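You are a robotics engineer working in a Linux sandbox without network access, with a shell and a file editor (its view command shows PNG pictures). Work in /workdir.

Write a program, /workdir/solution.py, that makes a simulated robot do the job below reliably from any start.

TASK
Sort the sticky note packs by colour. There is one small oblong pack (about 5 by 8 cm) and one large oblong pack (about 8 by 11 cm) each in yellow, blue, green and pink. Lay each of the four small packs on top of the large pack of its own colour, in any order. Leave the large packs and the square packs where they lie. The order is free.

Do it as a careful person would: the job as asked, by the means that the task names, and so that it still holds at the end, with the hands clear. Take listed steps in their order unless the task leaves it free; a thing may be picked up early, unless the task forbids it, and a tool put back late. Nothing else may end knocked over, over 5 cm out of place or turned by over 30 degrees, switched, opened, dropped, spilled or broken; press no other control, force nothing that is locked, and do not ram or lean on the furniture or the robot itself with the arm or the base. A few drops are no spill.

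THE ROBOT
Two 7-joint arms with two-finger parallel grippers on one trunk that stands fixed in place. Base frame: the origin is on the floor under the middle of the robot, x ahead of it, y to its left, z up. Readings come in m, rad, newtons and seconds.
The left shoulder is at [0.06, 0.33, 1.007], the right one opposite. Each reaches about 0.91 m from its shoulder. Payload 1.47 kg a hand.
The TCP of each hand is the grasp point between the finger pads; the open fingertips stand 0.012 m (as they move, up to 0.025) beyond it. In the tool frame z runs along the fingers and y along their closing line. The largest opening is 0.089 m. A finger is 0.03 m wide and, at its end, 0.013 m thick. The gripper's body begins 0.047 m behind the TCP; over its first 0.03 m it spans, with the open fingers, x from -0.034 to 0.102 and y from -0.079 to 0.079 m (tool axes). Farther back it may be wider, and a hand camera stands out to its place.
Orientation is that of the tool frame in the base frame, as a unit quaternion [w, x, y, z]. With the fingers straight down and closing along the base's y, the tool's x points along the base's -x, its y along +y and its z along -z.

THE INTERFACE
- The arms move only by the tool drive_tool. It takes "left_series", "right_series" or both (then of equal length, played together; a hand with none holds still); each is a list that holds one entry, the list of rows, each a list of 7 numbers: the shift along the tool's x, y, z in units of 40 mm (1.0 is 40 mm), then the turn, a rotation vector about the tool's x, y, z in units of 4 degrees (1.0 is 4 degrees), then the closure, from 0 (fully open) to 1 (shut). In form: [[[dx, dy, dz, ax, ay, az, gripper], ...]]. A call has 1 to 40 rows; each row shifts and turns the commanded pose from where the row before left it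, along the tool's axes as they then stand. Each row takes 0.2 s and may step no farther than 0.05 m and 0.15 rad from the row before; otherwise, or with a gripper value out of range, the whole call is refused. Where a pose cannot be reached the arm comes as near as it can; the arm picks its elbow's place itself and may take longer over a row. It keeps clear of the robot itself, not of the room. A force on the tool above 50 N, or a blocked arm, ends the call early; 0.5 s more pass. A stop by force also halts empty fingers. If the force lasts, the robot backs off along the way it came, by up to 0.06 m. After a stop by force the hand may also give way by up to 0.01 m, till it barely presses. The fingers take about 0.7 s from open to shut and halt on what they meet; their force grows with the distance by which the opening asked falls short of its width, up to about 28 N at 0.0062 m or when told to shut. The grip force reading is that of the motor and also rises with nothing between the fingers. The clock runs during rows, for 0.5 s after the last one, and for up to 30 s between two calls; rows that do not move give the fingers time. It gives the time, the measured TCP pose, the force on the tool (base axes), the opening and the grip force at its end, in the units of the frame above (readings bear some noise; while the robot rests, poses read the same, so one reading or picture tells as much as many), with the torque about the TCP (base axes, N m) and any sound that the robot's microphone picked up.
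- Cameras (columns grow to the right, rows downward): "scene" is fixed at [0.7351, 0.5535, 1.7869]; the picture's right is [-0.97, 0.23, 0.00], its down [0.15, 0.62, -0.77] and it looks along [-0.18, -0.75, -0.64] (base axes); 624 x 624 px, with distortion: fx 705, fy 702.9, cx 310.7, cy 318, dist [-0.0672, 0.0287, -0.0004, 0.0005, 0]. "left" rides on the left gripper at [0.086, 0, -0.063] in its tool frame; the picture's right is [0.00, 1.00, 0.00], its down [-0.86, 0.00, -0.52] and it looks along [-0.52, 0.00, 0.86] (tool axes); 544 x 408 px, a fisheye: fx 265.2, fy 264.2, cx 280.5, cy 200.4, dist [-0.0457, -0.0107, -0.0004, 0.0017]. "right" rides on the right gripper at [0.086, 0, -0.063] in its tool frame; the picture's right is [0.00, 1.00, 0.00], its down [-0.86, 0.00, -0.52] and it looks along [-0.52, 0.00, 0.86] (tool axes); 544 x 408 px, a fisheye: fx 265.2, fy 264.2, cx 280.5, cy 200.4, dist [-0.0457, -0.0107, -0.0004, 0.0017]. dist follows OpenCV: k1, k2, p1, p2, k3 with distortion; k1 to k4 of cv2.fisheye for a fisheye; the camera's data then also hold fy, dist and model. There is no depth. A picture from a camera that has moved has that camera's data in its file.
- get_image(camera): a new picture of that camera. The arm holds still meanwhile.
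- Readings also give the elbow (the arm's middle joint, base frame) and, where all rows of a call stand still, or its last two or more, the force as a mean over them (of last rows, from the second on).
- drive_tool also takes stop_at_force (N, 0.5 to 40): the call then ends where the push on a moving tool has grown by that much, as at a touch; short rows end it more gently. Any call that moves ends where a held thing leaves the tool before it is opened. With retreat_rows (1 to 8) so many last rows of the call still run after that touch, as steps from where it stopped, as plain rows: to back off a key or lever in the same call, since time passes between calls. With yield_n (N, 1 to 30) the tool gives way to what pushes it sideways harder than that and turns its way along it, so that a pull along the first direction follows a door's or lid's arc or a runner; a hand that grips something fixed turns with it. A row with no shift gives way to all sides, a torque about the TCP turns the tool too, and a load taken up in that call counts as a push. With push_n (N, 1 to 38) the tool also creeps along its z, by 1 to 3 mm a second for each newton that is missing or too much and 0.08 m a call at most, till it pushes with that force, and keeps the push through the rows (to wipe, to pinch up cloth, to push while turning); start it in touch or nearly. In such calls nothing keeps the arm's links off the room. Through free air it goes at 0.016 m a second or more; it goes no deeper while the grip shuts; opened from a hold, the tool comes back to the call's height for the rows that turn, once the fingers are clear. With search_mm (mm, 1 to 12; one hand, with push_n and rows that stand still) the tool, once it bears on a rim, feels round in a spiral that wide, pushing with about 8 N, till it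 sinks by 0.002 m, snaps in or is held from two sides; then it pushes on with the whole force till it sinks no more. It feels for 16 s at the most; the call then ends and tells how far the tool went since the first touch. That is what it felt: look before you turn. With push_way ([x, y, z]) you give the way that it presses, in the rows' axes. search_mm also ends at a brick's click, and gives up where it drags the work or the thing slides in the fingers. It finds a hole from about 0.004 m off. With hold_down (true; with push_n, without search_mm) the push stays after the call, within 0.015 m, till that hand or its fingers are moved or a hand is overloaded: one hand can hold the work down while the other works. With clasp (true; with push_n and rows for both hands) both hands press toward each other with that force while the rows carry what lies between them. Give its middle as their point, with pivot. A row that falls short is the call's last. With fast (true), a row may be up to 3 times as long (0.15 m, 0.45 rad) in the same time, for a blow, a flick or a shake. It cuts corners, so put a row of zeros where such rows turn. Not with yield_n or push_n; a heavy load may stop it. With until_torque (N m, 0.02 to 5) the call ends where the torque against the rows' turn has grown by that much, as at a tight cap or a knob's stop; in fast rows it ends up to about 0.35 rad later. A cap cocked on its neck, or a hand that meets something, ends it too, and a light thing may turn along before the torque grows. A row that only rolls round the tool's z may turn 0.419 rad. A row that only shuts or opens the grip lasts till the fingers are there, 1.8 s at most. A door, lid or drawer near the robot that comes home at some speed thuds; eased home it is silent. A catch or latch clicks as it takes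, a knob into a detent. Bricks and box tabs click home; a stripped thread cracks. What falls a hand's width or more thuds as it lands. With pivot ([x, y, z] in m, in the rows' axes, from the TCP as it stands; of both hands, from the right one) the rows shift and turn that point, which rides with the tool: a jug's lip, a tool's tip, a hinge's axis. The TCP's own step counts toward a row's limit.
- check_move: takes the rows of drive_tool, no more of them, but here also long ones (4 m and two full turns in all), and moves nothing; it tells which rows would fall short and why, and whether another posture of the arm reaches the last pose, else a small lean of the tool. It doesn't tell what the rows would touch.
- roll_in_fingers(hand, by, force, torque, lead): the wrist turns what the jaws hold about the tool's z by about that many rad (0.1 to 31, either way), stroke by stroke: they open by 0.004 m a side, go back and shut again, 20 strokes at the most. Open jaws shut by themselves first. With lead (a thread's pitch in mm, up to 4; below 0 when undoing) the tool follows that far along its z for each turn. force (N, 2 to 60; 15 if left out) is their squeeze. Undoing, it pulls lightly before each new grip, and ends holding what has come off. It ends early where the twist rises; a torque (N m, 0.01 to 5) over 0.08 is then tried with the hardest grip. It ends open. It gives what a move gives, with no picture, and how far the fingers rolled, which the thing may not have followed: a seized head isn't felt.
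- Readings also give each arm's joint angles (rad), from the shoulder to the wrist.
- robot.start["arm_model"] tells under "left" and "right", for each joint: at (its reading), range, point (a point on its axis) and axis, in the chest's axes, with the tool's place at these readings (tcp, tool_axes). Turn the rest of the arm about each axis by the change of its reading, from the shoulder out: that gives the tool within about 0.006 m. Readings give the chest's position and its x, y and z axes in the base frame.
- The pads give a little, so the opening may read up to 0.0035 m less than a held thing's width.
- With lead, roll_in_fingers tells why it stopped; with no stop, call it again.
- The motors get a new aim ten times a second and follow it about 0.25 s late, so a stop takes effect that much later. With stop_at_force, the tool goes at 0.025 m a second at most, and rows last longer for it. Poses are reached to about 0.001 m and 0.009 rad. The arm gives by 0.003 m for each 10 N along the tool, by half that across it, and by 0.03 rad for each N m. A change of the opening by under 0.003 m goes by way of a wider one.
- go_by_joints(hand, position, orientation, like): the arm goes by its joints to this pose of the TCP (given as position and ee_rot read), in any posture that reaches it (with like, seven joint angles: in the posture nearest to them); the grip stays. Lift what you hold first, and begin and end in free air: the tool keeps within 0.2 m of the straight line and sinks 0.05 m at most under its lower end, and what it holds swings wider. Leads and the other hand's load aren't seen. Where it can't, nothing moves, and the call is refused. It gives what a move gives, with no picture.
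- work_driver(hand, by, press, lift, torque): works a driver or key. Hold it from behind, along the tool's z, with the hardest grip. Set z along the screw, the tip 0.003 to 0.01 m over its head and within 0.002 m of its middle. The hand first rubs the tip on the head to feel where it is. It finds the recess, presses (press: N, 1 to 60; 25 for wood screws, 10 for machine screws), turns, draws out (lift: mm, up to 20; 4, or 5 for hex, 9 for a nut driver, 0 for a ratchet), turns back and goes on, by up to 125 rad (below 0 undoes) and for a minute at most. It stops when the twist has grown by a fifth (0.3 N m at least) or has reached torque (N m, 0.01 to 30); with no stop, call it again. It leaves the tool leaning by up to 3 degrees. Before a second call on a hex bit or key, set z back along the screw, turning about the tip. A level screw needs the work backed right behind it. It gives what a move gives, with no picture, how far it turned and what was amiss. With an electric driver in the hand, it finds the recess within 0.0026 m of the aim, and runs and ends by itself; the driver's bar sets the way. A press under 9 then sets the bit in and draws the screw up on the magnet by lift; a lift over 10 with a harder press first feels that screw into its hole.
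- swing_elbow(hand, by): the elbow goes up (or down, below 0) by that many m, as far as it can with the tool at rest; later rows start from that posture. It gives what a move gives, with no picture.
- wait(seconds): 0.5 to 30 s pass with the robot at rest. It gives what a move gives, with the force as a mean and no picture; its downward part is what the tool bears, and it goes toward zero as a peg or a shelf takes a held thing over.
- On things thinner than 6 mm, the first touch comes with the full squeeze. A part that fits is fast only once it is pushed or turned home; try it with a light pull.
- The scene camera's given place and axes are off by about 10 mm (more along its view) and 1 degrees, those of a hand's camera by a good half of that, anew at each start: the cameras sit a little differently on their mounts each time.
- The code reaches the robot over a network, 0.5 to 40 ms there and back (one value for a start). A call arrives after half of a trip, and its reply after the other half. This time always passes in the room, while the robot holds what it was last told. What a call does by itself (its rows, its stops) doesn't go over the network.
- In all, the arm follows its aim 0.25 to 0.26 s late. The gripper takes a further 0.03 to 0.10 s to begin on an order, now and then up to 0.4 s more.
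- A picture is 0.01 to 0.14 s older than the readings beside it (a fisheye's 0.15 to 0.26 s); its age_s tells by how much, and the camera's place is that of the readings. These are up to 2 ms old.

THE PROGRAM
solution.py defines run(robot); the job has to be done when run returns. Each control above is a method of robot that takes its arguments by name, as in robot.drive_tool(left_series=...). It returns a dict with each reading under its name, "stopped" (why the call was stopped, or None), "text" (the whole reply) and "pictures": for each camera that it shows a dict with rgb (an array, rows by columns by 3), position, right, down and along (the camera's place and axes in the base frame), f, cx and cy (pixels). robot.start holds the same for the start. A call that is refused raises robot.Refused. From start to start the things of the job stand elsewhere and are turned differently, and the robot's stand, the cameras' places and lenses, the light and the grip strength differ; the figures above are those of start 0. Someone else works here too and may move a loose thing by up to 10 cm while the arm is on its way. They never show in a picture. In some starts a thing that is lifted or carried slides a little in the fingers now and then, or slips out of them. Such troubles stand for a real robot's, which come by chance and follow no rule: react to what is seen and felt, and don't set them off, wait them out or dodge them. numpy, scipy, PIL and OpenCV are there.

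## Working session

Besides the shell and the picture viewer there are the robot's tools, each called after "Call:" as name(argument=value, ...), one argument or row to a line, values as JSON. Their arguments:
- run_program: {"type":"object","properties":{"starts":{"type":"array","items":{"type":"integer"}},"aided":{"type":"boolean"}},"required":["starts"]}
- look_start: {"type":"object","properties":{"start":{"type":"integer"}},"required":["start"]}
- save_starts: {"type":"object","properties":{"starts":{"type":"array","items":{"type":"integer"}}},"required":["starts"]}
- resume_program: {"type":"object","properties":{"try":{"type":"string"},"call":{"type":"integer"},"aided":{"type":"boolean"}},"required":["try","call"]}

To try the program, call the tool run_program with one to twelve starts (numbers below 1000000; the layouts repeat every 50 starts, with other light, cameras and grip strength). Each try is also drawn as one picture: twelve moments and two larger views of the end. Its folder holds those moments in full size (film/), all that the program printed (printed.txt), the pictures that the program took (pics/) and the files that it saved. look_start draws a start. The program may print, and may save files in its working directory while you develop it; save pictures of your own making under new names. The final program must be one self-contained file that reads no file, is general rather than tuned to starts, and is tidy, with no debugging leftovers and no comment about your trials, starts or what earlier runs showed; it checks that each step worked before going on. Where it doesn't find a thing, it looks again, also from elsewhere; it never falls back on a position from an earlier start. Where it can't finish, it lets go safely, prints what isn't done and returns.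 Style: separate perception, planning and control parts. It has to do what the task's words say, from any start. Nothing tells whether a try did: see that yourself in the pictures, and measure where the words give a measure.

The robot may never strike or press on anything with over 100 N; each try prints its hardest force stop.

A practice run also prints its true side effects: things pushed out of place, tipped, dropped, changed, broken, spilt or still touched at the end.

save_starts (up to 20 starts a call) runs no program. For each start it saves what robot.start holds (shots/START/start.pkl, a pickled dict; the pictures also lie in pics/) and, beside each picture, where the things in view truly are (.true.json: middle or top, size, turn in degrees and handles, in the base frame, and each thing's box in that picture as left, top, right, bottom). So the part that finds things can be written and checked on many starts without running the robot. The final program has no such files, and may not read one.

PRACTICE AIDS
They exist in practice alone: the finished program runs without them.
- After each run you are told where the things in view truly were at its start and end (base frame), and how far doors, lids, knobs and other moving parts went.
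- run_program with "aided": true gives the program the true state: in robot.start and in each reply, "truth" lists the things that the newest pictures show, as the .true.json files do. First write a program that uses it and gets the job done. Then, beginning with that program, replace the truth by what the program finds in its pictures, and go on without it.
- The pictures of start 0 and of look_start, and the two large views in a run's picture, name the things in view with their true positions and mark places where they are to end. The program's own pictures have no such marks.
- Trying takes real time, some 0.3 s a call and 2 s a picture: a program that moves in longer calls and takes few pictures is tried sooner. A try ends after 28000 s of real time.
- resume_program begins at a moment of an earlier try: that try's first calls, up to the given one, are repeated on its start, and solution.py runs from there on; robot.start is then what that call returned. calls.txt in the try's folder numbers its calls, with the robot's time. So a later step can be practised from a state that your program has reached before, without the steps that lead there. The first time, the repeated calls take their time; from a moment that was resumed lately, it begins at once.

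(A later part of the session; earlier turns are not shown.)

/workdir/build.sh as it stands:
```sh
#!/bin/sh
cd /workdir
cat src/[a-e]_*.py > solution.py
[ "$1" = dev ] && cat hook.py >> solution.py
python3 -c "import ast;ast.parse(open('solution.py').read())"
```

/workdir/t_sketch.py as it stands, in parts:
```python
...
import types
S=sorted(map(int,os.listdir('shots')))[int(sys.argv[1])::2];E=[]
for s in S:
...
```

```bash
cd /workdir; cat src/e_control.py | head -310
```

```text
# ======================================================================================
# Control
# ======================================================================================

class Setback(Exception):
    """A step did not go as planned; the job goes on from what the cameras show."""


class Slipped(Setback):
    """The pack has left the fingers."""


class Arm:
    """One arm with its gripper and camera."""
    ROW_TIME, ROW_SHIFT, ROW_TURN, MAX_ROWS = 0.2, 0.04, 4 * DEG, 40
    TOUCH_FORCE, SLIDE_FORCE = 3.0, 5.0
    DRIFT = 25 * DEG            # of a joint from the natural posture: beyond it the elbow sinks or the wrist flips

    def __init__(self, robot, hand):
        self.robot, self.hand = robot, hand
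        self.reading = robot.start
        self.reach = Reach(robot.start["arm_model"][hand], robot.start["chest position"])
        self.joints = Joints(robot.start["arm_model"][hand], robot.start["chest position"])
        self.camera = Camera()
        self.calibrated = False
        self.closure = 0.0
        self.grip = None
        self.aim = self.pose

    def frame(self):
        w, x, y, z = self.reading[f"{self.hand}_ee_rot"]
        return np.array(self.reading[f"{self.hand}_position"]), Rotation.from_quat([x, y, z, w]).as_matrix()

    @property
    def angles(self):
        return np.array(self.reading[f"{self.hand}_joint angles"])

    @property
    def pose(self):
        """The measured tool pose; its heading tells which way round the wrist is turned."""
        pose = tool_pose(*self.frame())
        wound = self.reach.azimuth(pose) - self.reach.sense * self.angles[6]
        pose[3] = wound + wrap(pose[3] - wound)
        return pose

    @property
    def opening(self):
        return self.reading[f"{self.hand}_opening"]

    @property
    def gripping(self):
        """Whether the fingers are as far apart as a small pack is wide."""
        return abs(self.opening - GRIP_WIDTH - 0.003) < 0.008

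    def _rows(self, poses):
        positions, axes = tool_frame(np.concatenate([[self.aim], poses]))
        back = np.swapaxes(axes[:-1], 1, 2)
        shifts = np.einsum("nij,nj->ni", back, np.diff(positions, axis=0)) / self.ROW_SHIFT
        turns = Rotation.from_matrix(back @ axes[1:]).as_rotvec() / self.ROW_TURN
        return np.c_[shifts, turns, np.full(len(poses), self.closure)].tolist()

    def can_follow(self, path):
        """Ask the robot whether it can follow a path without meeting itself.

        A joint that would come to its end is no hindrance, as the arm is straightened on the way.
        """
        poses = interpolate([self.aim, *path], 0.08, 0.3)
        if len(poses) > self.MAX_ROWS:
            poses = np.array(path)
        try:
            answer = self.robot.check_move(**{f"{self.hand}_series": [self._rows(poses)]})["text"]
        except self.robot.Refused:
            return False
        return "fall short" not in answer or "at its end" in answer

    def _check(self, reply):
        """Take in the robot's reply to a move, and see that a held pack is still there."""
        self.reading = reply
        if self.grip is not None and (not self.gripping or "left the tool" in (reply["stopped"] or "")):
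            self.grip, self.aim = None, self.pose
            raise Slipped("the pack slipped out of the fingers")

    def _drive(self, poses, **options):
        """Pass through poses, one a row; returns why the robot stopped early, if it did."""
        for part in np.array_split(poses, -(-len(poses) // self.MAX_ROWS)):
            try:
                self._check(self.robot.drive_tool(**{f"{self.hand}_series": [self._rows(part)]}, **options))
            except self.robot.Refused as refusal:
                raise Setback(f"a move was refused: {refusal}") from refusal
            stopped = self.reading["stopped"]
            lag = self.pose - part[-1]
            lag[3] = wrap(lag[3])
            miss = max(np.linalg.norm(lag[:3]), 0.15 * np.abs(lag[3:]).max())
            self.aim = part[-1] + (lag if stopped or miss > 0.005 or "push_n" in options else 0.3 * lag)
            if stopped or miss > 0.015:
                return stopped or "the arm fell short"
        return None

    def _steps(self, path, speed):
        return interpolate([self.aim, *path], speed * self.ROW_TIME, min(0.13, 2 * speed))

    def move(self, path, speed, **options):
        stopped = self._drive(self._steps(path, speed), **options)
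        if stopped:
            raise Setback(stopped)

    def straighten(self):
        """Bring the arm back to its natural posture, with the tool at rest in free air."""
        for _ in range(8):
            natural = self.reach.posture(self.pose).angles
            posture = self.joints.toward(self.angles, natural)
            if np.abs(self.angles - natural).max() < self.DRIFT / 2 or np.abs(posture - self.angles).max() < 3 * DEG:
                return
            try:
                self._check(self.robot.go_by_joints(hand=self.hand, like=posture.tolist(),
                                                    position=self.reading[f"{self.hand}_position"],
                                                    orientation=self.reading[f"{self.hand}_ee_rot"]))
            except self.robot.Refused:
                self._check(self.robot.swing_elbow(hand=self.hand, by=0.2))
            self.aim = self.pose
            if self.reading["stopped"]:
                raise Setback(self.reading["stopped"])

    def travel(self, path, speed):
        """Move through free air, with a halt to straighten the arm wherever it would drift."""
        poses = self._steps(path, speed)
        while len(poses):
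            count = self.joints.rows_until_drift(self.angles, poses, self.reach.posture(poses).angles, self.DRIFT)
            stopped = self._drive(poses[:max(count, 2)])
            if stopped:
                raise Setback(stopped)
            self.straighten()
            poses = poses[max(count, 2):]

    def feel_down(self, pose):
        """Go slowly to a pose; returns whether the tool touched something on the way."""
        stopped = self._drive(self._steps([pose], 0.011), stop_at_force=self.TOUCH_FORCE)
        if stopped and "force" not in stopped:
            raise Setback(stopped)
        return stopped is not None

    def slide_to(self, pose):
        down = tool_frame(self.aim)[1].T @ -UP
        self.move([pose], 0.025, push_n=self.SLIDE_FORCE, push_way=down.tolist())

    def choose_opening(self, opening):
        """Set the opening that the fingers take during the next move."""
        self.closure = float(np.clip(1 - opening / MAX_OPENING, 0, 1))

    def set_fingers(self, opening):
        self.choose_opening(opening)
        self._drive(self.aim[None])

    def look(self):
        self.reading = self.robot.wait(seconds=0.5)
        picture = self.robot.get_image(camera=self.hand)["pictures"][self.hand]
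        return View(picture, self.camera, self.frame(), self.opening)


class Job:
    ROUNDS = 3
    ATTEMPTS = 24           # for one pack in one round
    SURVEY_HEIGHT = 0.36    # of the camera above the counter
    CLOSE_HEIGHT = 0.2
    NEAT = 0.010            # a small pack whose middle is farther from its large pack's is laid again;
    SECURE = 0.02           # if that cannot be done, it still lies securely up to here

    def __init__(self, robot):
        self.robot = robot
        self.world = World()
        self.scene_camera = Camera()
        self.arms = {hand: Arm(robot, hand) for hand in HANDS}
        self.planner = Planner(self.world, {hand: arm.reach for hand, arm in self.arms.items()})
        self.active = None
        self.last_seen = {}
        self.unclear_spots = []     # where a small pack's outline did not show from close above
        self.done = set()

    # ---- moving ----

    def travel(self, arm, goal, opening=None):
        if opening is not None:
            arm.choose_opening(opening)
        arm.straighten()
        for path in self.planner.clear_paths(arm.hand, self.planner.travel_paths(arm.hand, arm.aim, goal)):
            if arm.can_follow(path):
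                return arm.travel(path[1:], 0.2)
        raise Setback("no clear way there")

    def park(self, arm):
        rest = self.planner.rest(arm.hand)
        if np.linalg.norm(arm.aim[:3] - rest[:3]) > 0.03:
            self.travel(arm, rest, MAX_OPENING)

    def make_room_for(self, arm):
        with suppress(Setback):
            self.park(next(other for other in self.arms.values() if other is not arm))
        self.active = arm.hand

    def use(self, hand):
        """Make a hand the working one: the other gets out of its way, and its camera is calibrated once."""
        arm = self.arms[hand]
        self.make_room_for(arm)
        if not arm.calibrated:
            self.calibrate(arm)
        return arm

    # ---- looking ----

    def view_from(self, arm, target, height, **wishes):
        for _, pose in self.planner.viewpoints(arm.hand, target, height, **wishes):
            try:
                self.travel(arm, pose, MAX_OPENING)
            except Setback:
                continue
            return arm.look()
        raise Setback("no place to look from")

    def look_at(self, target, height, **wishes):
        """A view of a spot, by the working hand unless the other is much better placed."""
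        def cost(hand):
            options = self.planner.viewpoints(hand, target, height, **wishes)
            return options[0][0] + 1.5 * (hand != self.active) if options else np.inf
        return self.view_from(self.use(min(HANDS, key=cost)), target, height, **wishes)

    def observe(self, view, held=()):
        """Update the map with a view; returns the packs that it confirms."""
        confirmed = self.world.update(view, held)
        self.last_seen.update({(p.kind, p.colour): p.xy.copy() for p in self.world.packs})
        return confirmed

    def scene_view(self):
        return View(self.robot.get_image(camera="scene")["pictures"]["scene"], self.scene_camera)

    def calibrate(self, arm):
        """Learn how the hand's camera sits, from three differently turned views of the same packs."""
        spots = np.array([p.xy for p in self.world.packs])
        crowds = [spots[np.linalg.norm(spots - spot, axis=1) < 0.25] for spot in spots]
        crowds.sort(key=lambda crowd: abs(np.linalg.norm(crowd.mean(axis=0) - arm.reach.shoulder[:2]) - 0.55)
                    - 0.03 * len(crowd))
        sense = 1 if arm.aim[3] > arm.reach.azimuth(arm.aim) else -1
        views = []
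        for crowd in crowds[:3]:
            for turn, lean, height in ((60, 15, 0.30), (-45, 30, 0.27), (0, 48, 0.33)):
                with suppress(Setback):
                    views.append(self.view_from(arm, crowd.mean(axis=0), height,
                                                turn=sense * turn * DEG, lean=lean * DEG))
            if len(views) >= 3 and self.fit_mount(arm, views):
                return views
        raise Setback(f"the {arm.hand} camera could not be calibrated")

    def fit_mount(self, arm, views):
        """Fit a hand camera's mount to its views; the first camera also gives the counter's height."""
        first = not any(other.calibrated for other in self.arms.values() if other is not arm)
        result = calibrate(views, self.world.height, 0.004 if first else 0.0)
        if result is not None:
            arm.camera.mount, self.world.height = result
            arm.calibrated = True
        for view in views:
            view.set_mount(arm.camera.mount)
        return result is not None

    def sketch(self):
        """A rough map from the first pictures; if they show too little, from new ones with the hands drawn in."""
        pictures, top = self.robot.start["pictures"], self.world.height + THICKNESS
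        views = [View(pictures["scene"], self.scene_camera)]
        views += [View(pictures[hand], arm.camera, arm.frame(), arm.opening) for hand, arm in self.arms.items()]
        sightings = []
        for lift in (None, 0.0, 0.08):
            if lift is not None:
                for arm in self.arms.values():
                    arm.travel([np.r_[moved(self.planner.rest(arm.hand), up=lift)[:3], arm.aim[3:]]], 0.2)
                views = [self.scene_view()] + [arm.look() for arm in self.arms.values()]
            for view in views:
                sightings += [fit.pack for fit in detect_packs(view, top)]
                packs = self.main_group(merge_sightings(sightings))
                if sum(p.kind == "large" for p in packs) >= 3 and len(packs) >= 8:
                    self.world.packs, self.world.shelf = packs, Shelf(packs, doubt=0.06)
                    return
        raise Setback("the row of large packs is not to be seen")

    @staticmethod
    def main_group(packs):
        """The packs without stray look-alikes far from the others."""
        return [p for p in packs if sum(np.linalg.norm(p.xy - q.xy) < 0.24 for q in packs) > 1]

    def survey(self):
        """Map the packs and the shelf with a calibrated hand camera."""
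        self.sketch()
        world = self.world
        hints = world.packs
        spots = [p.xy for p in hints if p.kind != "square"]
        hints = [p for p in hints if min(np.linalg.norm(p.xy - spot) for spot in spots) < 0.22]
        arm = min(self.arms.values(), key=lambda a: sum(np.linalg.norm(s - a.reach.shoulder[:2]) ** 4 for s in spots))
        self.make_room_for(arm)
        views = self.calibrate(arm)
        while spots:
            end = min(spots, key=world.shelf.along)
            crowd = [s for s in spots if np.linalg.norm(s - end) < 0.32]
            spots = [s for s in spots if np.linalg.norm(s - end) >= 0.32]
            with suppress(Setback):
                views.append(self.look_at(np.mean(crowd, axis=0), self.SURVEY_HEIGHT))
        self.fit_mount(arm, [view for view in views if view.camera is arm.camera])
        world.packs = []
        for view in views:
            self.observe(view)
        for hint in hints:
            if not any(p.colour == hint.colour and np.linalg.norm(p.xy - hint.xy) < 0.07 for p in world.packs):
```

```bash
cd /workdir; cat src/e_control.py | tail -n +311
```

```text
                with suppress(Setback):
                    self.observe(self.look_at(hint.xy, self.SURVEY_HEIGHT))
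        for kind, colour in itertools.product(("large", "small"), COLOURS):
            self.locate(kind, colour)
        if sum(p.kind == "large" for p in world.packs) < 2:
            raise Setback("the row of large packs is not to be seen")
        world.packs = self.main_group(world.packs)
        world.shelf = Shelf(world.packs, doubt=0.0)

    def search_views(self, kind, colour):
        """Views in which to look for a missing pack: near its last place, where the scene camera hints, everywhere."""
        shelf, near = self.world.shelf, self.last_seen.get((kind, colour))
        close = self.CLOSE_HEIGHT if shelf.doubt == 0 else self.SURVEY_HEIGHT
        plan = [] if near is None else [(near, close, 0.0), (near, close, 0.1), (near, close, -0.1), (near, 0.3, 0.0)]
        for target, height, aside in plan:
            yield target, dict(height=height, aside=aside)
        for fit in detect_packs(self.scene_view(), self.world.height + THICKNESS):
            if (fit.pack.kind, fit.pack.colour) == (kind, colour) and self.world.holds(fit.pack):
                yield fit.pack.xy, dict(height=close)
        for along, depth in itertools.product(np.arange(0.12, shelf.length, 0.24), np.arange(0.14, 0.7, 0.24)):
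            if depth < shelf.FRONT or along > shelf.table_start - 0.12:
                yield shelf.point(along, depth), dict(height=0.27)

    def locate(self, kind, colour):
        """A pack from the map; one that is missing there is searched for."""
        if self.world.find(kind, colour) is None:
            for target, wishes in self.search_views(kind, colour):
                try:
                    view = self.look_at(target, **wishes)
                except Setback:
                    continue
                self.observe(view)
                if kind == "small" and self.world.find(kind, colour) is None:
                    self.world.recover(view, colour, target)
                if self.world.find(kind, colour) is not None:
                    break
        return self.world.find(kind, colour)

    def check_stack(self, colour, tolerance):
        """Look at a stack from the side, where the upper pack's edge shows; returns whether it is right."""
        for aside in (0.09, -0.09, 0.0):
            small, large = self.world.find("small", colour), self.world.find("large", colour)
            if small is None or large is None:
                return False
            with suppress(Setback):
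                if small in self.observe(self.look_at(large.xy, self.CLOSE_HEIGHT, aside=aside)):
                    return self.world.stack_error(colour) < tolerance
        self.world.packs = self.world.others(small)
        return False

    # ---- handling a pack ----

    def next_step(self, small, large):
        return next(self.planner.steps(small, large, self.active), None)

    def approach(self, small, large):
        """Hover over the pack until a fresh look and the plan agree; returns the step to take, if there is one."""
        looked = False
        for _ in range(4):
            step = self.next_step(small, large)
            if step is None:
                return None
            arm = self.use(step.hand)
            hover = self.planner.hover(step.hand, step.pose)
            if looked and np.linalg.norm(hover[:3] - arm.aim[:3]) < 0.035 and abs(hover[3] - arm.aim[3]) < 0.35:
                return step
            try:
                self.travel(arm, hover, MAX_OPENING)
            except Setback:
                self.planner.failures.append(step)
                raise
            looked = self.see_below(arm, small)
            if not looked or large not in self.world.packs:
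                raise Setback("a pack was not seen where it was expected")
        return step

    def see_below(self, arm, small):
        """Look whether a pack still lies under the hand; if not, it has to be searched for.

        Its colour is proof enough at a spot where such a search has found it again before.
        """
        if small in self.observe(arm.look()):
            return True
        if small in self.world.packs and any(np.linalg.norm(small.xy - spot) < 0.004 for spot in self.unclear_spots):
            return True
        self.unclear_spots.append(small.xy.copy())
        self.world.packs = self.world.others(small)
        return False

    def descend(self, arm, step, depth, rest=()):
        """Feel down to `depth` under the step's pose; returns by how much the fingertips stopped above that pose."""
        drawn_in = (PINCH[2] - fingertip_reach(step.opening)) * -tool_frame(step.pose)[1][2, 2]
        path = [moved(step.pose, -0.008 * direction(step.pose[3]), up=0.03), moved(step.pose, up=0.016 - drawn_in)]
        if not arm.can_follow([*path, step.pose, *rest]):
            raise Setback("the arm cannot reach the pack this way")
        arm.choose_opening(step.opening)
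        arm.move(path, 0.06)
        if not arm.feel_down(moved(step.pose, up=-depth - drawn_in)):
            return None
        return arm.pose[2] + drawn_in - step.pose[2]

    def back_off(self, arm):
        home = 0.025 * self.planner.homeward(arm.hand, arm.aim)
        arm.move([moved(arm.aim, up=0.012), moved(arm.aim, home, up=0.05)], 0.08)

    def slide(self, arm, step, small):
        touch = self.descend(arm, step, 0.006, [step.end])
        try:
            if touch is None or abs(touch) > 0.006:
                raise Setback("the fingertips did not meet the pack's top")
            for pack in self.planner.supports(small):
                pack.dragged += np.linalg.norm((step.end - step.pose)[:2])
            arm.slide_to(arm.aim + step.end - step.pose)
            small.pose, small.grain = small.pose + step.end - step.pose, np.inf
        finally:
            self.back_off(arm)

    def pick(self, arm, grasp, small):
        """Grip the pack and lift it; returns the tool poses passed on the way up."""
        touch = self.descend(arm, grasp, 0.003, self.planner.lifted(grasp))
        rise = 0.0 if touch is None else touch + 0.0008
        if rise > 0.0045:
            self.back_off(arm)
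            raise Setback("a finger landed on something")
        arm.move([moved(grasp.pose, up=rise)], 0.02)
        arm.set_fingers(GRIP_WIDTH - 0.025)
        self.world.packs.remove(small)
        if not arm.gripping:
            arm.set_fingers(grasp.opening)
            self.back_off(arm)
            raise Setback("the fingers did not close on the pack")
        arm.grip = grasp.grip
        arm.move(self.planner.lifted(grasp), 0.08)

    def look_in_hand(self, arm, colour):
        """See how the pack sits in the fingers now, and update the map round it."""
        view = arm.look()
        guess = Pack(colour, "small", arm.grip.pack_at(arm.pose))
        fit = fit_pack(view, guess, GRIPPED, reaches=(0.012, 0.006, 0.003, 0.0015))
        if not arm.gripping:
            arm.grip = None
            raise Slipped("the pack slipped out of the fingers")
        if fit.firm:
            pitch = fit.pack.pose[5]
            arm.grip = Grip(pitch - arm.pose[5], (arm.pose[:3] - fit.pack.pose[:3]) @ turned(*arm.pose[3:5], pitch))
        return self.observe(view, [fit.pack if fit.firm else guess])

    def carry(self, arm, goal):
        paths = self.planner.carry_paths(arm.hand, arm.grip, arm.aim, self.planner.stand_off(goal))
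        for path in itertools.islice(self.planner.clear_paths(arm.hand, paths), 8):
            if arm.can_follow(path):
                return arm.travel(path[1:], 0.16)
        raise Setback("no clear way to carry the pack")

    def bring_to_large(self, arm, colour):
        """Carry the pack until its large pack is seen just ahead; returns the pose to lay it down in."""
        seen = False
        for _ in range(5):
            large = self.world.find("large", colour)
            if large is None:
                break
            cost, goal = self.planner.placement(arm.hand, arm.grip, large, leeway=7 * DEG)
            if np.isinf(cost) or self.world.above(large):
                raise Setback("the pack cannot be laid on its large pack with this grip")
            held, halt = arm.grip.pack_at(arm.aim), self.planner.stand_off(goal)
            if seen and np.linalg.norm(held[:2] - halt[:2]) < 0.06 and abs(held[3] - halt[3]) < 0.5:
                return goal
            self.carry(arm, goal)
            seen = self.world.find("large", colour) in self.look_in_hand(arm, colour)
        raise Setback("the large pack was not seen where it was expected")

    def lay_down(self, arm, colour, goal):
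        """Lower the pack until it touches, and let go."""
        grip = arm.grip
        path = self.planner.lowering(grip, arm.aim, goal)
        if not (self.planner.is_clear(arm.hand, path) and arm.can_follow([*path, grip.tool_at(goal)])):
            raise Setback("no clear way to the pack's place")
        arm.move(path[1:], 0.08)
        arm.feel_down(moved(grip.tool_at(goal), up=-0.006))
        self.release(arm, colour)

    def release(self, arm, colour):
        pack = Pack(colour, "small", arm.grip.pack_at(arm.pose))
        arm.grip = None
        arm.set_fingers(arm.opening + 0.016)
        self.world.packs.append(self.world.resting(pack, self.world.packs))
        self.last_seen["small", colour] = pack.xy
        self.back_off(arm)

    def set_down_nearby(self, arm, colour):
        """Put the held pack down, at the nearest free spot if there is one."""
        paths = self.planner.clear_paths(arm.hand, self.planner.set_down_paths(arm.grip, arm.aim, colour))
        path = next((path for path in itertools.islice(paths, 8) if arm.can_follow(path)), None)
        if path is not None:
            arm.move(path[1:], 0.08)
        arm.feel_down(np.r_[arm.aim[:2], self.world.height - 0.003, arm.aim[3:]])
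        self.release(arm, colour)

    def transfer(self, arm, step, small):
        colour = small.colour
        try:
            try:
                self.pick(arm, step.grasp, small)
                if step.spot is None:
                    self.lay_down(arm, colour, self.bring_to_large(arm, colour))
                else:
                    self.carry(arm, step.spot)
                    self.look_in_hand(arm, colour)
                    if not self.planner.is_free(small.at(step.spot), 0.01):
                        raise Setback("the spot for the pack is no longer free")
                    self.lay_down(arm, colour, step.spot)
            except Setback:
                if arm.grip is not None:
                    self.set_down_nearby(arm, colour)
                raise
        except Slipped:
            self.last_seen["small", colour] = arm.pose[:2]
            raise

    def sort(self, colour):
        """Work on one small pack until it is seen to lie on its large pack, or nothing more can be done for now."""
        for _ in range(self.ATTEMPTS):
            if self.world.stack_error(colour) < self.NEAT and self.check_stack(colour, self.NEAT):
                return
            large, small = self.locate("large", colour), self.locate("small", colour)
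            if small is None or large is None:
                print(f"{colour}: a pack cannot be found")
                return
            if self.world.stack_error(colour) < self.NEAT:
                continue
            if self.world.above(small) or any(p is not small for p in self.world.above(large)):
                print(f"{colour}: another pack lies in the way")
                return
            step = None
            try:
                step = self.approach(small, large)
                if step is None:
                    print(f"{colour}: no way to take hold of the small pack")
                    return
                if isinstance(step, Slide):
                    self.slide(self.arms[step.hand], step, small)
                else:
                    self.transfer(self.arms[step.hand], step, small)
            except Slipped as slip:
                print(f"{colour}: {slip}")
            except Setback as setback:
                print(f"{colour}: {setback}")
                if step is not None:
                    self.planner.failures.append(step)

    # ---- the whole job ----

    def order(self):
        """The far end of the row first, so that no pack is carried past a finished stack."""
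        def place(colour):
            large = self.world.find("large", colour)
            return np.inf if large is None else self.world.shelf.along(large.xy)
        return sorted(COLOURS, key=place)

    def work(self):
        self.survey()
        for _ in range(self.ROUNDS):
            for colour in self.order():
                if colour not in self.done:
                    self.sort(colour)
            self.done = {colour for colour in reversed(self.order())
                         if self.world.stack_error(colour) < self.SECURE and self.check_stack(colour, self.SECURE)}
            if len(self.done) == len(COLOURS):
                return
            self.planner.failures.clear()

    def finish(self):
        """Let go of anything held, draw the hands clear and say what is left undone."""
        for arm in self.arms.values():
            try:
                if arm.grip is not None:
                    arm.feel_down(np.r_[arm.aim[:2], self.world.height - 0.003, arm.aim[3:]])
                    arm.grip = None
                    arm.set_fingers(arm.opening + 0.016)
                if self.world.shelf is not None:
                    self.park(arm)
            except Setback as setback:
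                print(f"The {arm.hand} hand could not be drawn back: {setback}")
        missing = [colour for colour in COLOURS if colour not in self.done]
        if missing:
            print("Not done: no small pack was seen on its large pack for " + ", ".join(missing) + ".")
        else:
            print("Done: each small pack lies on the large pack of its colour.")


def run(robot):
    job = Job(robot)
    try:
        job.work()
    except Setback as setback:
        print(f"Stopped: {setback}")
    finally:
        job.finish()
```

```bash
cd /workdir; cat common.py | head -50; sed -i "s/S=sorted(map(int,os.listdir('shots')))\[int(sys.argv\[1\])::2\]/S=sorted(int(x) for x in os.listdir('shots') if x.isdigit() and int(x)>=int(sys.argv[2]))[int(sys.argv[1])::2]/" t_sketch.py; export OMP_NUM_THREADS=1 OPENBLAS_NUM_THREADS=1; (python3 t_sketch.py 0 250 > o0.txt 2>&1 &  python3 t_sketch.py 1 250 > o1.txt 2>&1; wait); cat o0.txt o1.txt | cut -c1-220
```

```text
import json,pickle,numpy as np
def load(s): return pickle.load(open(f'/workdir/shots/{s}/start.pkl','rb'))
SZ={(0.109,0.079):'Lp',(0.108,0.079):'Lg',(0.111,0.079):'Lb',(0.104,0.079):'Ly',(0.079,0.059):'sp',(0.079,0.055):'sb'}
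def truth(s):
    th={}
    for c in ['scene','left','right']:
        for t in json.load(open(f'/workdir/shots/{s}/pics/000_{c}.true.json'))['things']:
            th[(t['name'],tuple(t['centre']))]=t
    return list(th.values())
import cv2
from scipy.optimize import least_squares
from scipy.spatial.transform import Rotation as Rot
def camR(p): 
    R=np.array([p['right'],p['down'],p['along']]).T; u,_,v=np.linalg.svd(R); return u@v
def proj(p,X,R=None,t=None):
    R=camR(p) if R is None else R; t=np.array(p['position']) if t is None else t
    c=(np.atleast_2d(X)-t)@R; d=p['dist']
    if p['model']=='fisheye':
        r=np.hypot(c[:,0],c[:,1]); th=np.arctan2(r,c[:,2]); td=th*(1+d[0]*th**2+d[1]*th**4+d[2]*th**6+d[3]*th**8)
        x=c[:,0]/r*td;y=c[:,1]/r*td
    else:
        a=c[:,0]/c[:,2];b=c[:,1]/c[:,2];r2=a*a+b*b;k=1+d[0]*r2+d[1]*r2**2+d[4]*r2**3
        x=a*k+2*d[2]*a*b+d[3]*(r2+2*a*a);y=b*k+d[2]*(r2+2*b*b)+2*d[3]*a*b
    return np.c_[x*p['f']+p['cx'],y*p['fy']+p['cy']]
def corners(t):
    a=np.radians(t['yaw']);R=Rot.from_euler('z',a).as_matrix()
    s=np.array([[i,j,k] for i in(-1,1) for j in(-1,1) for k in(-1,1)])*np.array(t['size'])/2
    return s@R.T+t['centre']
def calib(s,cam='scene'):
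    p=load(s)['pictures'][cam];T=[t for t in json.load(open(f'/workdir/shots/{s}/pics/000_{cam}.true.json'))['things'] if 'sticky' in t['name'] and t['tilt']==0 and 'box' in t and min(t['box'])>0 and max(t['box'])<623]
    R0=camR(p);t0=np.array(p['position'])
    def res(x):
        R=Rot.from_rotvec(x[:3]).as_matrix()@R0;o=[]
        for t in T:
            u=proj(p,corners(t),R,t0+x[3:]);o+=list(np.r_[u.min(0),u.max(0)]-t['box'])
        return np.r_[o,x[:3]/.02*.3,x[3:]/.015*.3]
    r=least_squares(res,np.zeros(6),loss='soft_l1')
    return p,Rot.from_rotvec(r.x[:3]).as_matrix()@R0,t0+r.x[3:],r
def shelf(s):
    T=truth(s);b=[t for t in T if t['size'][:2]==[0.079,0.055]][0]
    ang=round((b['yaw']+18)/45)*45
    R=Rot.from_euler('z',ang,degrees=True).as_matrix()
    o=np.r_[b['centre'][:2],0]-R@np.array([0.749,0.516,0])
    return R,o
SQ={(.565,.149):'green',(.633,.267):'blue',(.635,.019):'pink',(.438,.709):'green',(.419,.832):'pink',(.691,.55):'yellow',(.428,.959):'blue',(.55,.9):'yellow'}
def labelled(s,T=None):
    R,o=shelf(s);out=[]
    for t in (truth(s) if T is None else T):
        if 'sticky' not in t['name']: continue
        t=dict(t);k=t['name'].split()[0];p=R.T@(np.array(t['centre'])-o);t['kind']=k;t['shelf']=p
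326 views 3 ['sm-p[ 0.36 -0.78](sqp 0.02)'] [] [-0.805 -0.     0.008  0.009  1.057  6.965]
350 views 1 [] ['lp'] [-0.107  0.024  0.025 -0.088  0.958  4.354]
360 views 3 [] ['lg'] [ 2.101e+00  1.000e-02 -1.200e-02  1.000e-03  1.054e+00  8.541e+00]
402 views 3 [] ['lb'] [-3.307e+00 -6.000e-03  2.800e-02 -6.000e-03  1.051e+00  6.550e+00]
410 views 1 ['la-p[ 0.35 -0.78](sqp 0.03)'] [] [6.585e+00 6.900e-02 1.000e-03 2.000e-02 1.085e+00 4.778e+00]
426 views 3 [] [] [ 1.177e+00  1.100e-02 -2.000e-03  8.000e-03  1.101e+00  6.535e+00]
460 views 3 [] [] [0.213 0.029 0.027 0.013 1.052 5.754]
464 views 1 ['la-p[0.57 0.65](sqp 0.02)'] [] [-6.978 -0.035  0.037  0.     1.109  2.469]
476 views 3 [] [] [-2.880e-01  4.000e-03  7.000e-03  3.000e-03  1.075e+00  6.013e+00]
[[-6.978e+00 -3.800e-02 -2.600e-02 -8.800e-02  9.310e-01  2.469e+00]
 [-7.250e-01  3.000e-03  1.000e-02 -1.000e-03  9.950e-01  4.940e+00]
 [ 6.585e+00  6.900e-02  3.700e-02  2.000e-02  1.109e+00  8.541e+00]]
300 views 1 ['la-p[ 0.37 -0.78](sqp 0.02)'] [] [5.440e-01 2.600e-02 2.100e-02 5.000e-03 9.630e-01 7.911e+00]
302 views 1 [] ['lp'] [-1.528e+00 -1.900e-02 -3.000e-03 -8.100e-02  9.750e-01  4.466e+00]
310 views 3 ['sm-p[ 0.37 -0.77](sqp 0.02)'] [] [5.294 0.078 0.023 0.008 1.077 7.137]
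315 views 1 [] ['sb'] [-1.460e+00  1.400e-02  3.000e-02  4.000e-03  1.018e+00  4.145e+00]
317 NO SKETCH 14
351 views 1 ['sq-y[0.44 0.71](sqg 0.00)'] [] [-9.830e-01 -5.000e-03  6.000e-03 -8.000e-03  9.650e-01  5.892e+00]
373 views 1 ['la-p[ 0.66 -0.01](sqp 0.04)'] [] [1.478 0.022 0.006 0.027 1.011 4.361]
425 views 1 [] ['lg'] [-0.652 -0.018 -0.011 -0.037  1.043  4.399]
461 views 3 [] ['lb'] [-3.959e+00 -7.000e-03  3.400e-02 -6.000e-03  1.006e+00  6.648e+00]
467 views 1 ['la-p[ 0.41 -0.71](sqp 0.03)'] [] [4.32  0.058 0.013 0.027 1.1   3.009]
477 views 1 ['la-p[0.58 0.01](sqp 0.01)'] [] [-0.521  0.005  0.011  0.009  1.019  2.809]
479 views 1 ['sq-p[ 0.42 -0.87](lap 0.02)'] ['lp'] [-1.181 -0.018 -0.005 -0.029  1.036  3.367]
[[-3.959e+00 -2.500e-02 -1.400e-02 -8.100e-02  9.280e-01  2.219e+00]
 [-6.310e-01  0.000e+00  8.000e-03  2.000e-03  1.006e+00  4.503e+00]
 [ 5.294e+00  7.800e-02  4.300e-02  3.600e-02  1.100e+00  7.911e+00]]
```

```bash
cd /workdir; ./build.sh dev
```

```text
(no output)
```

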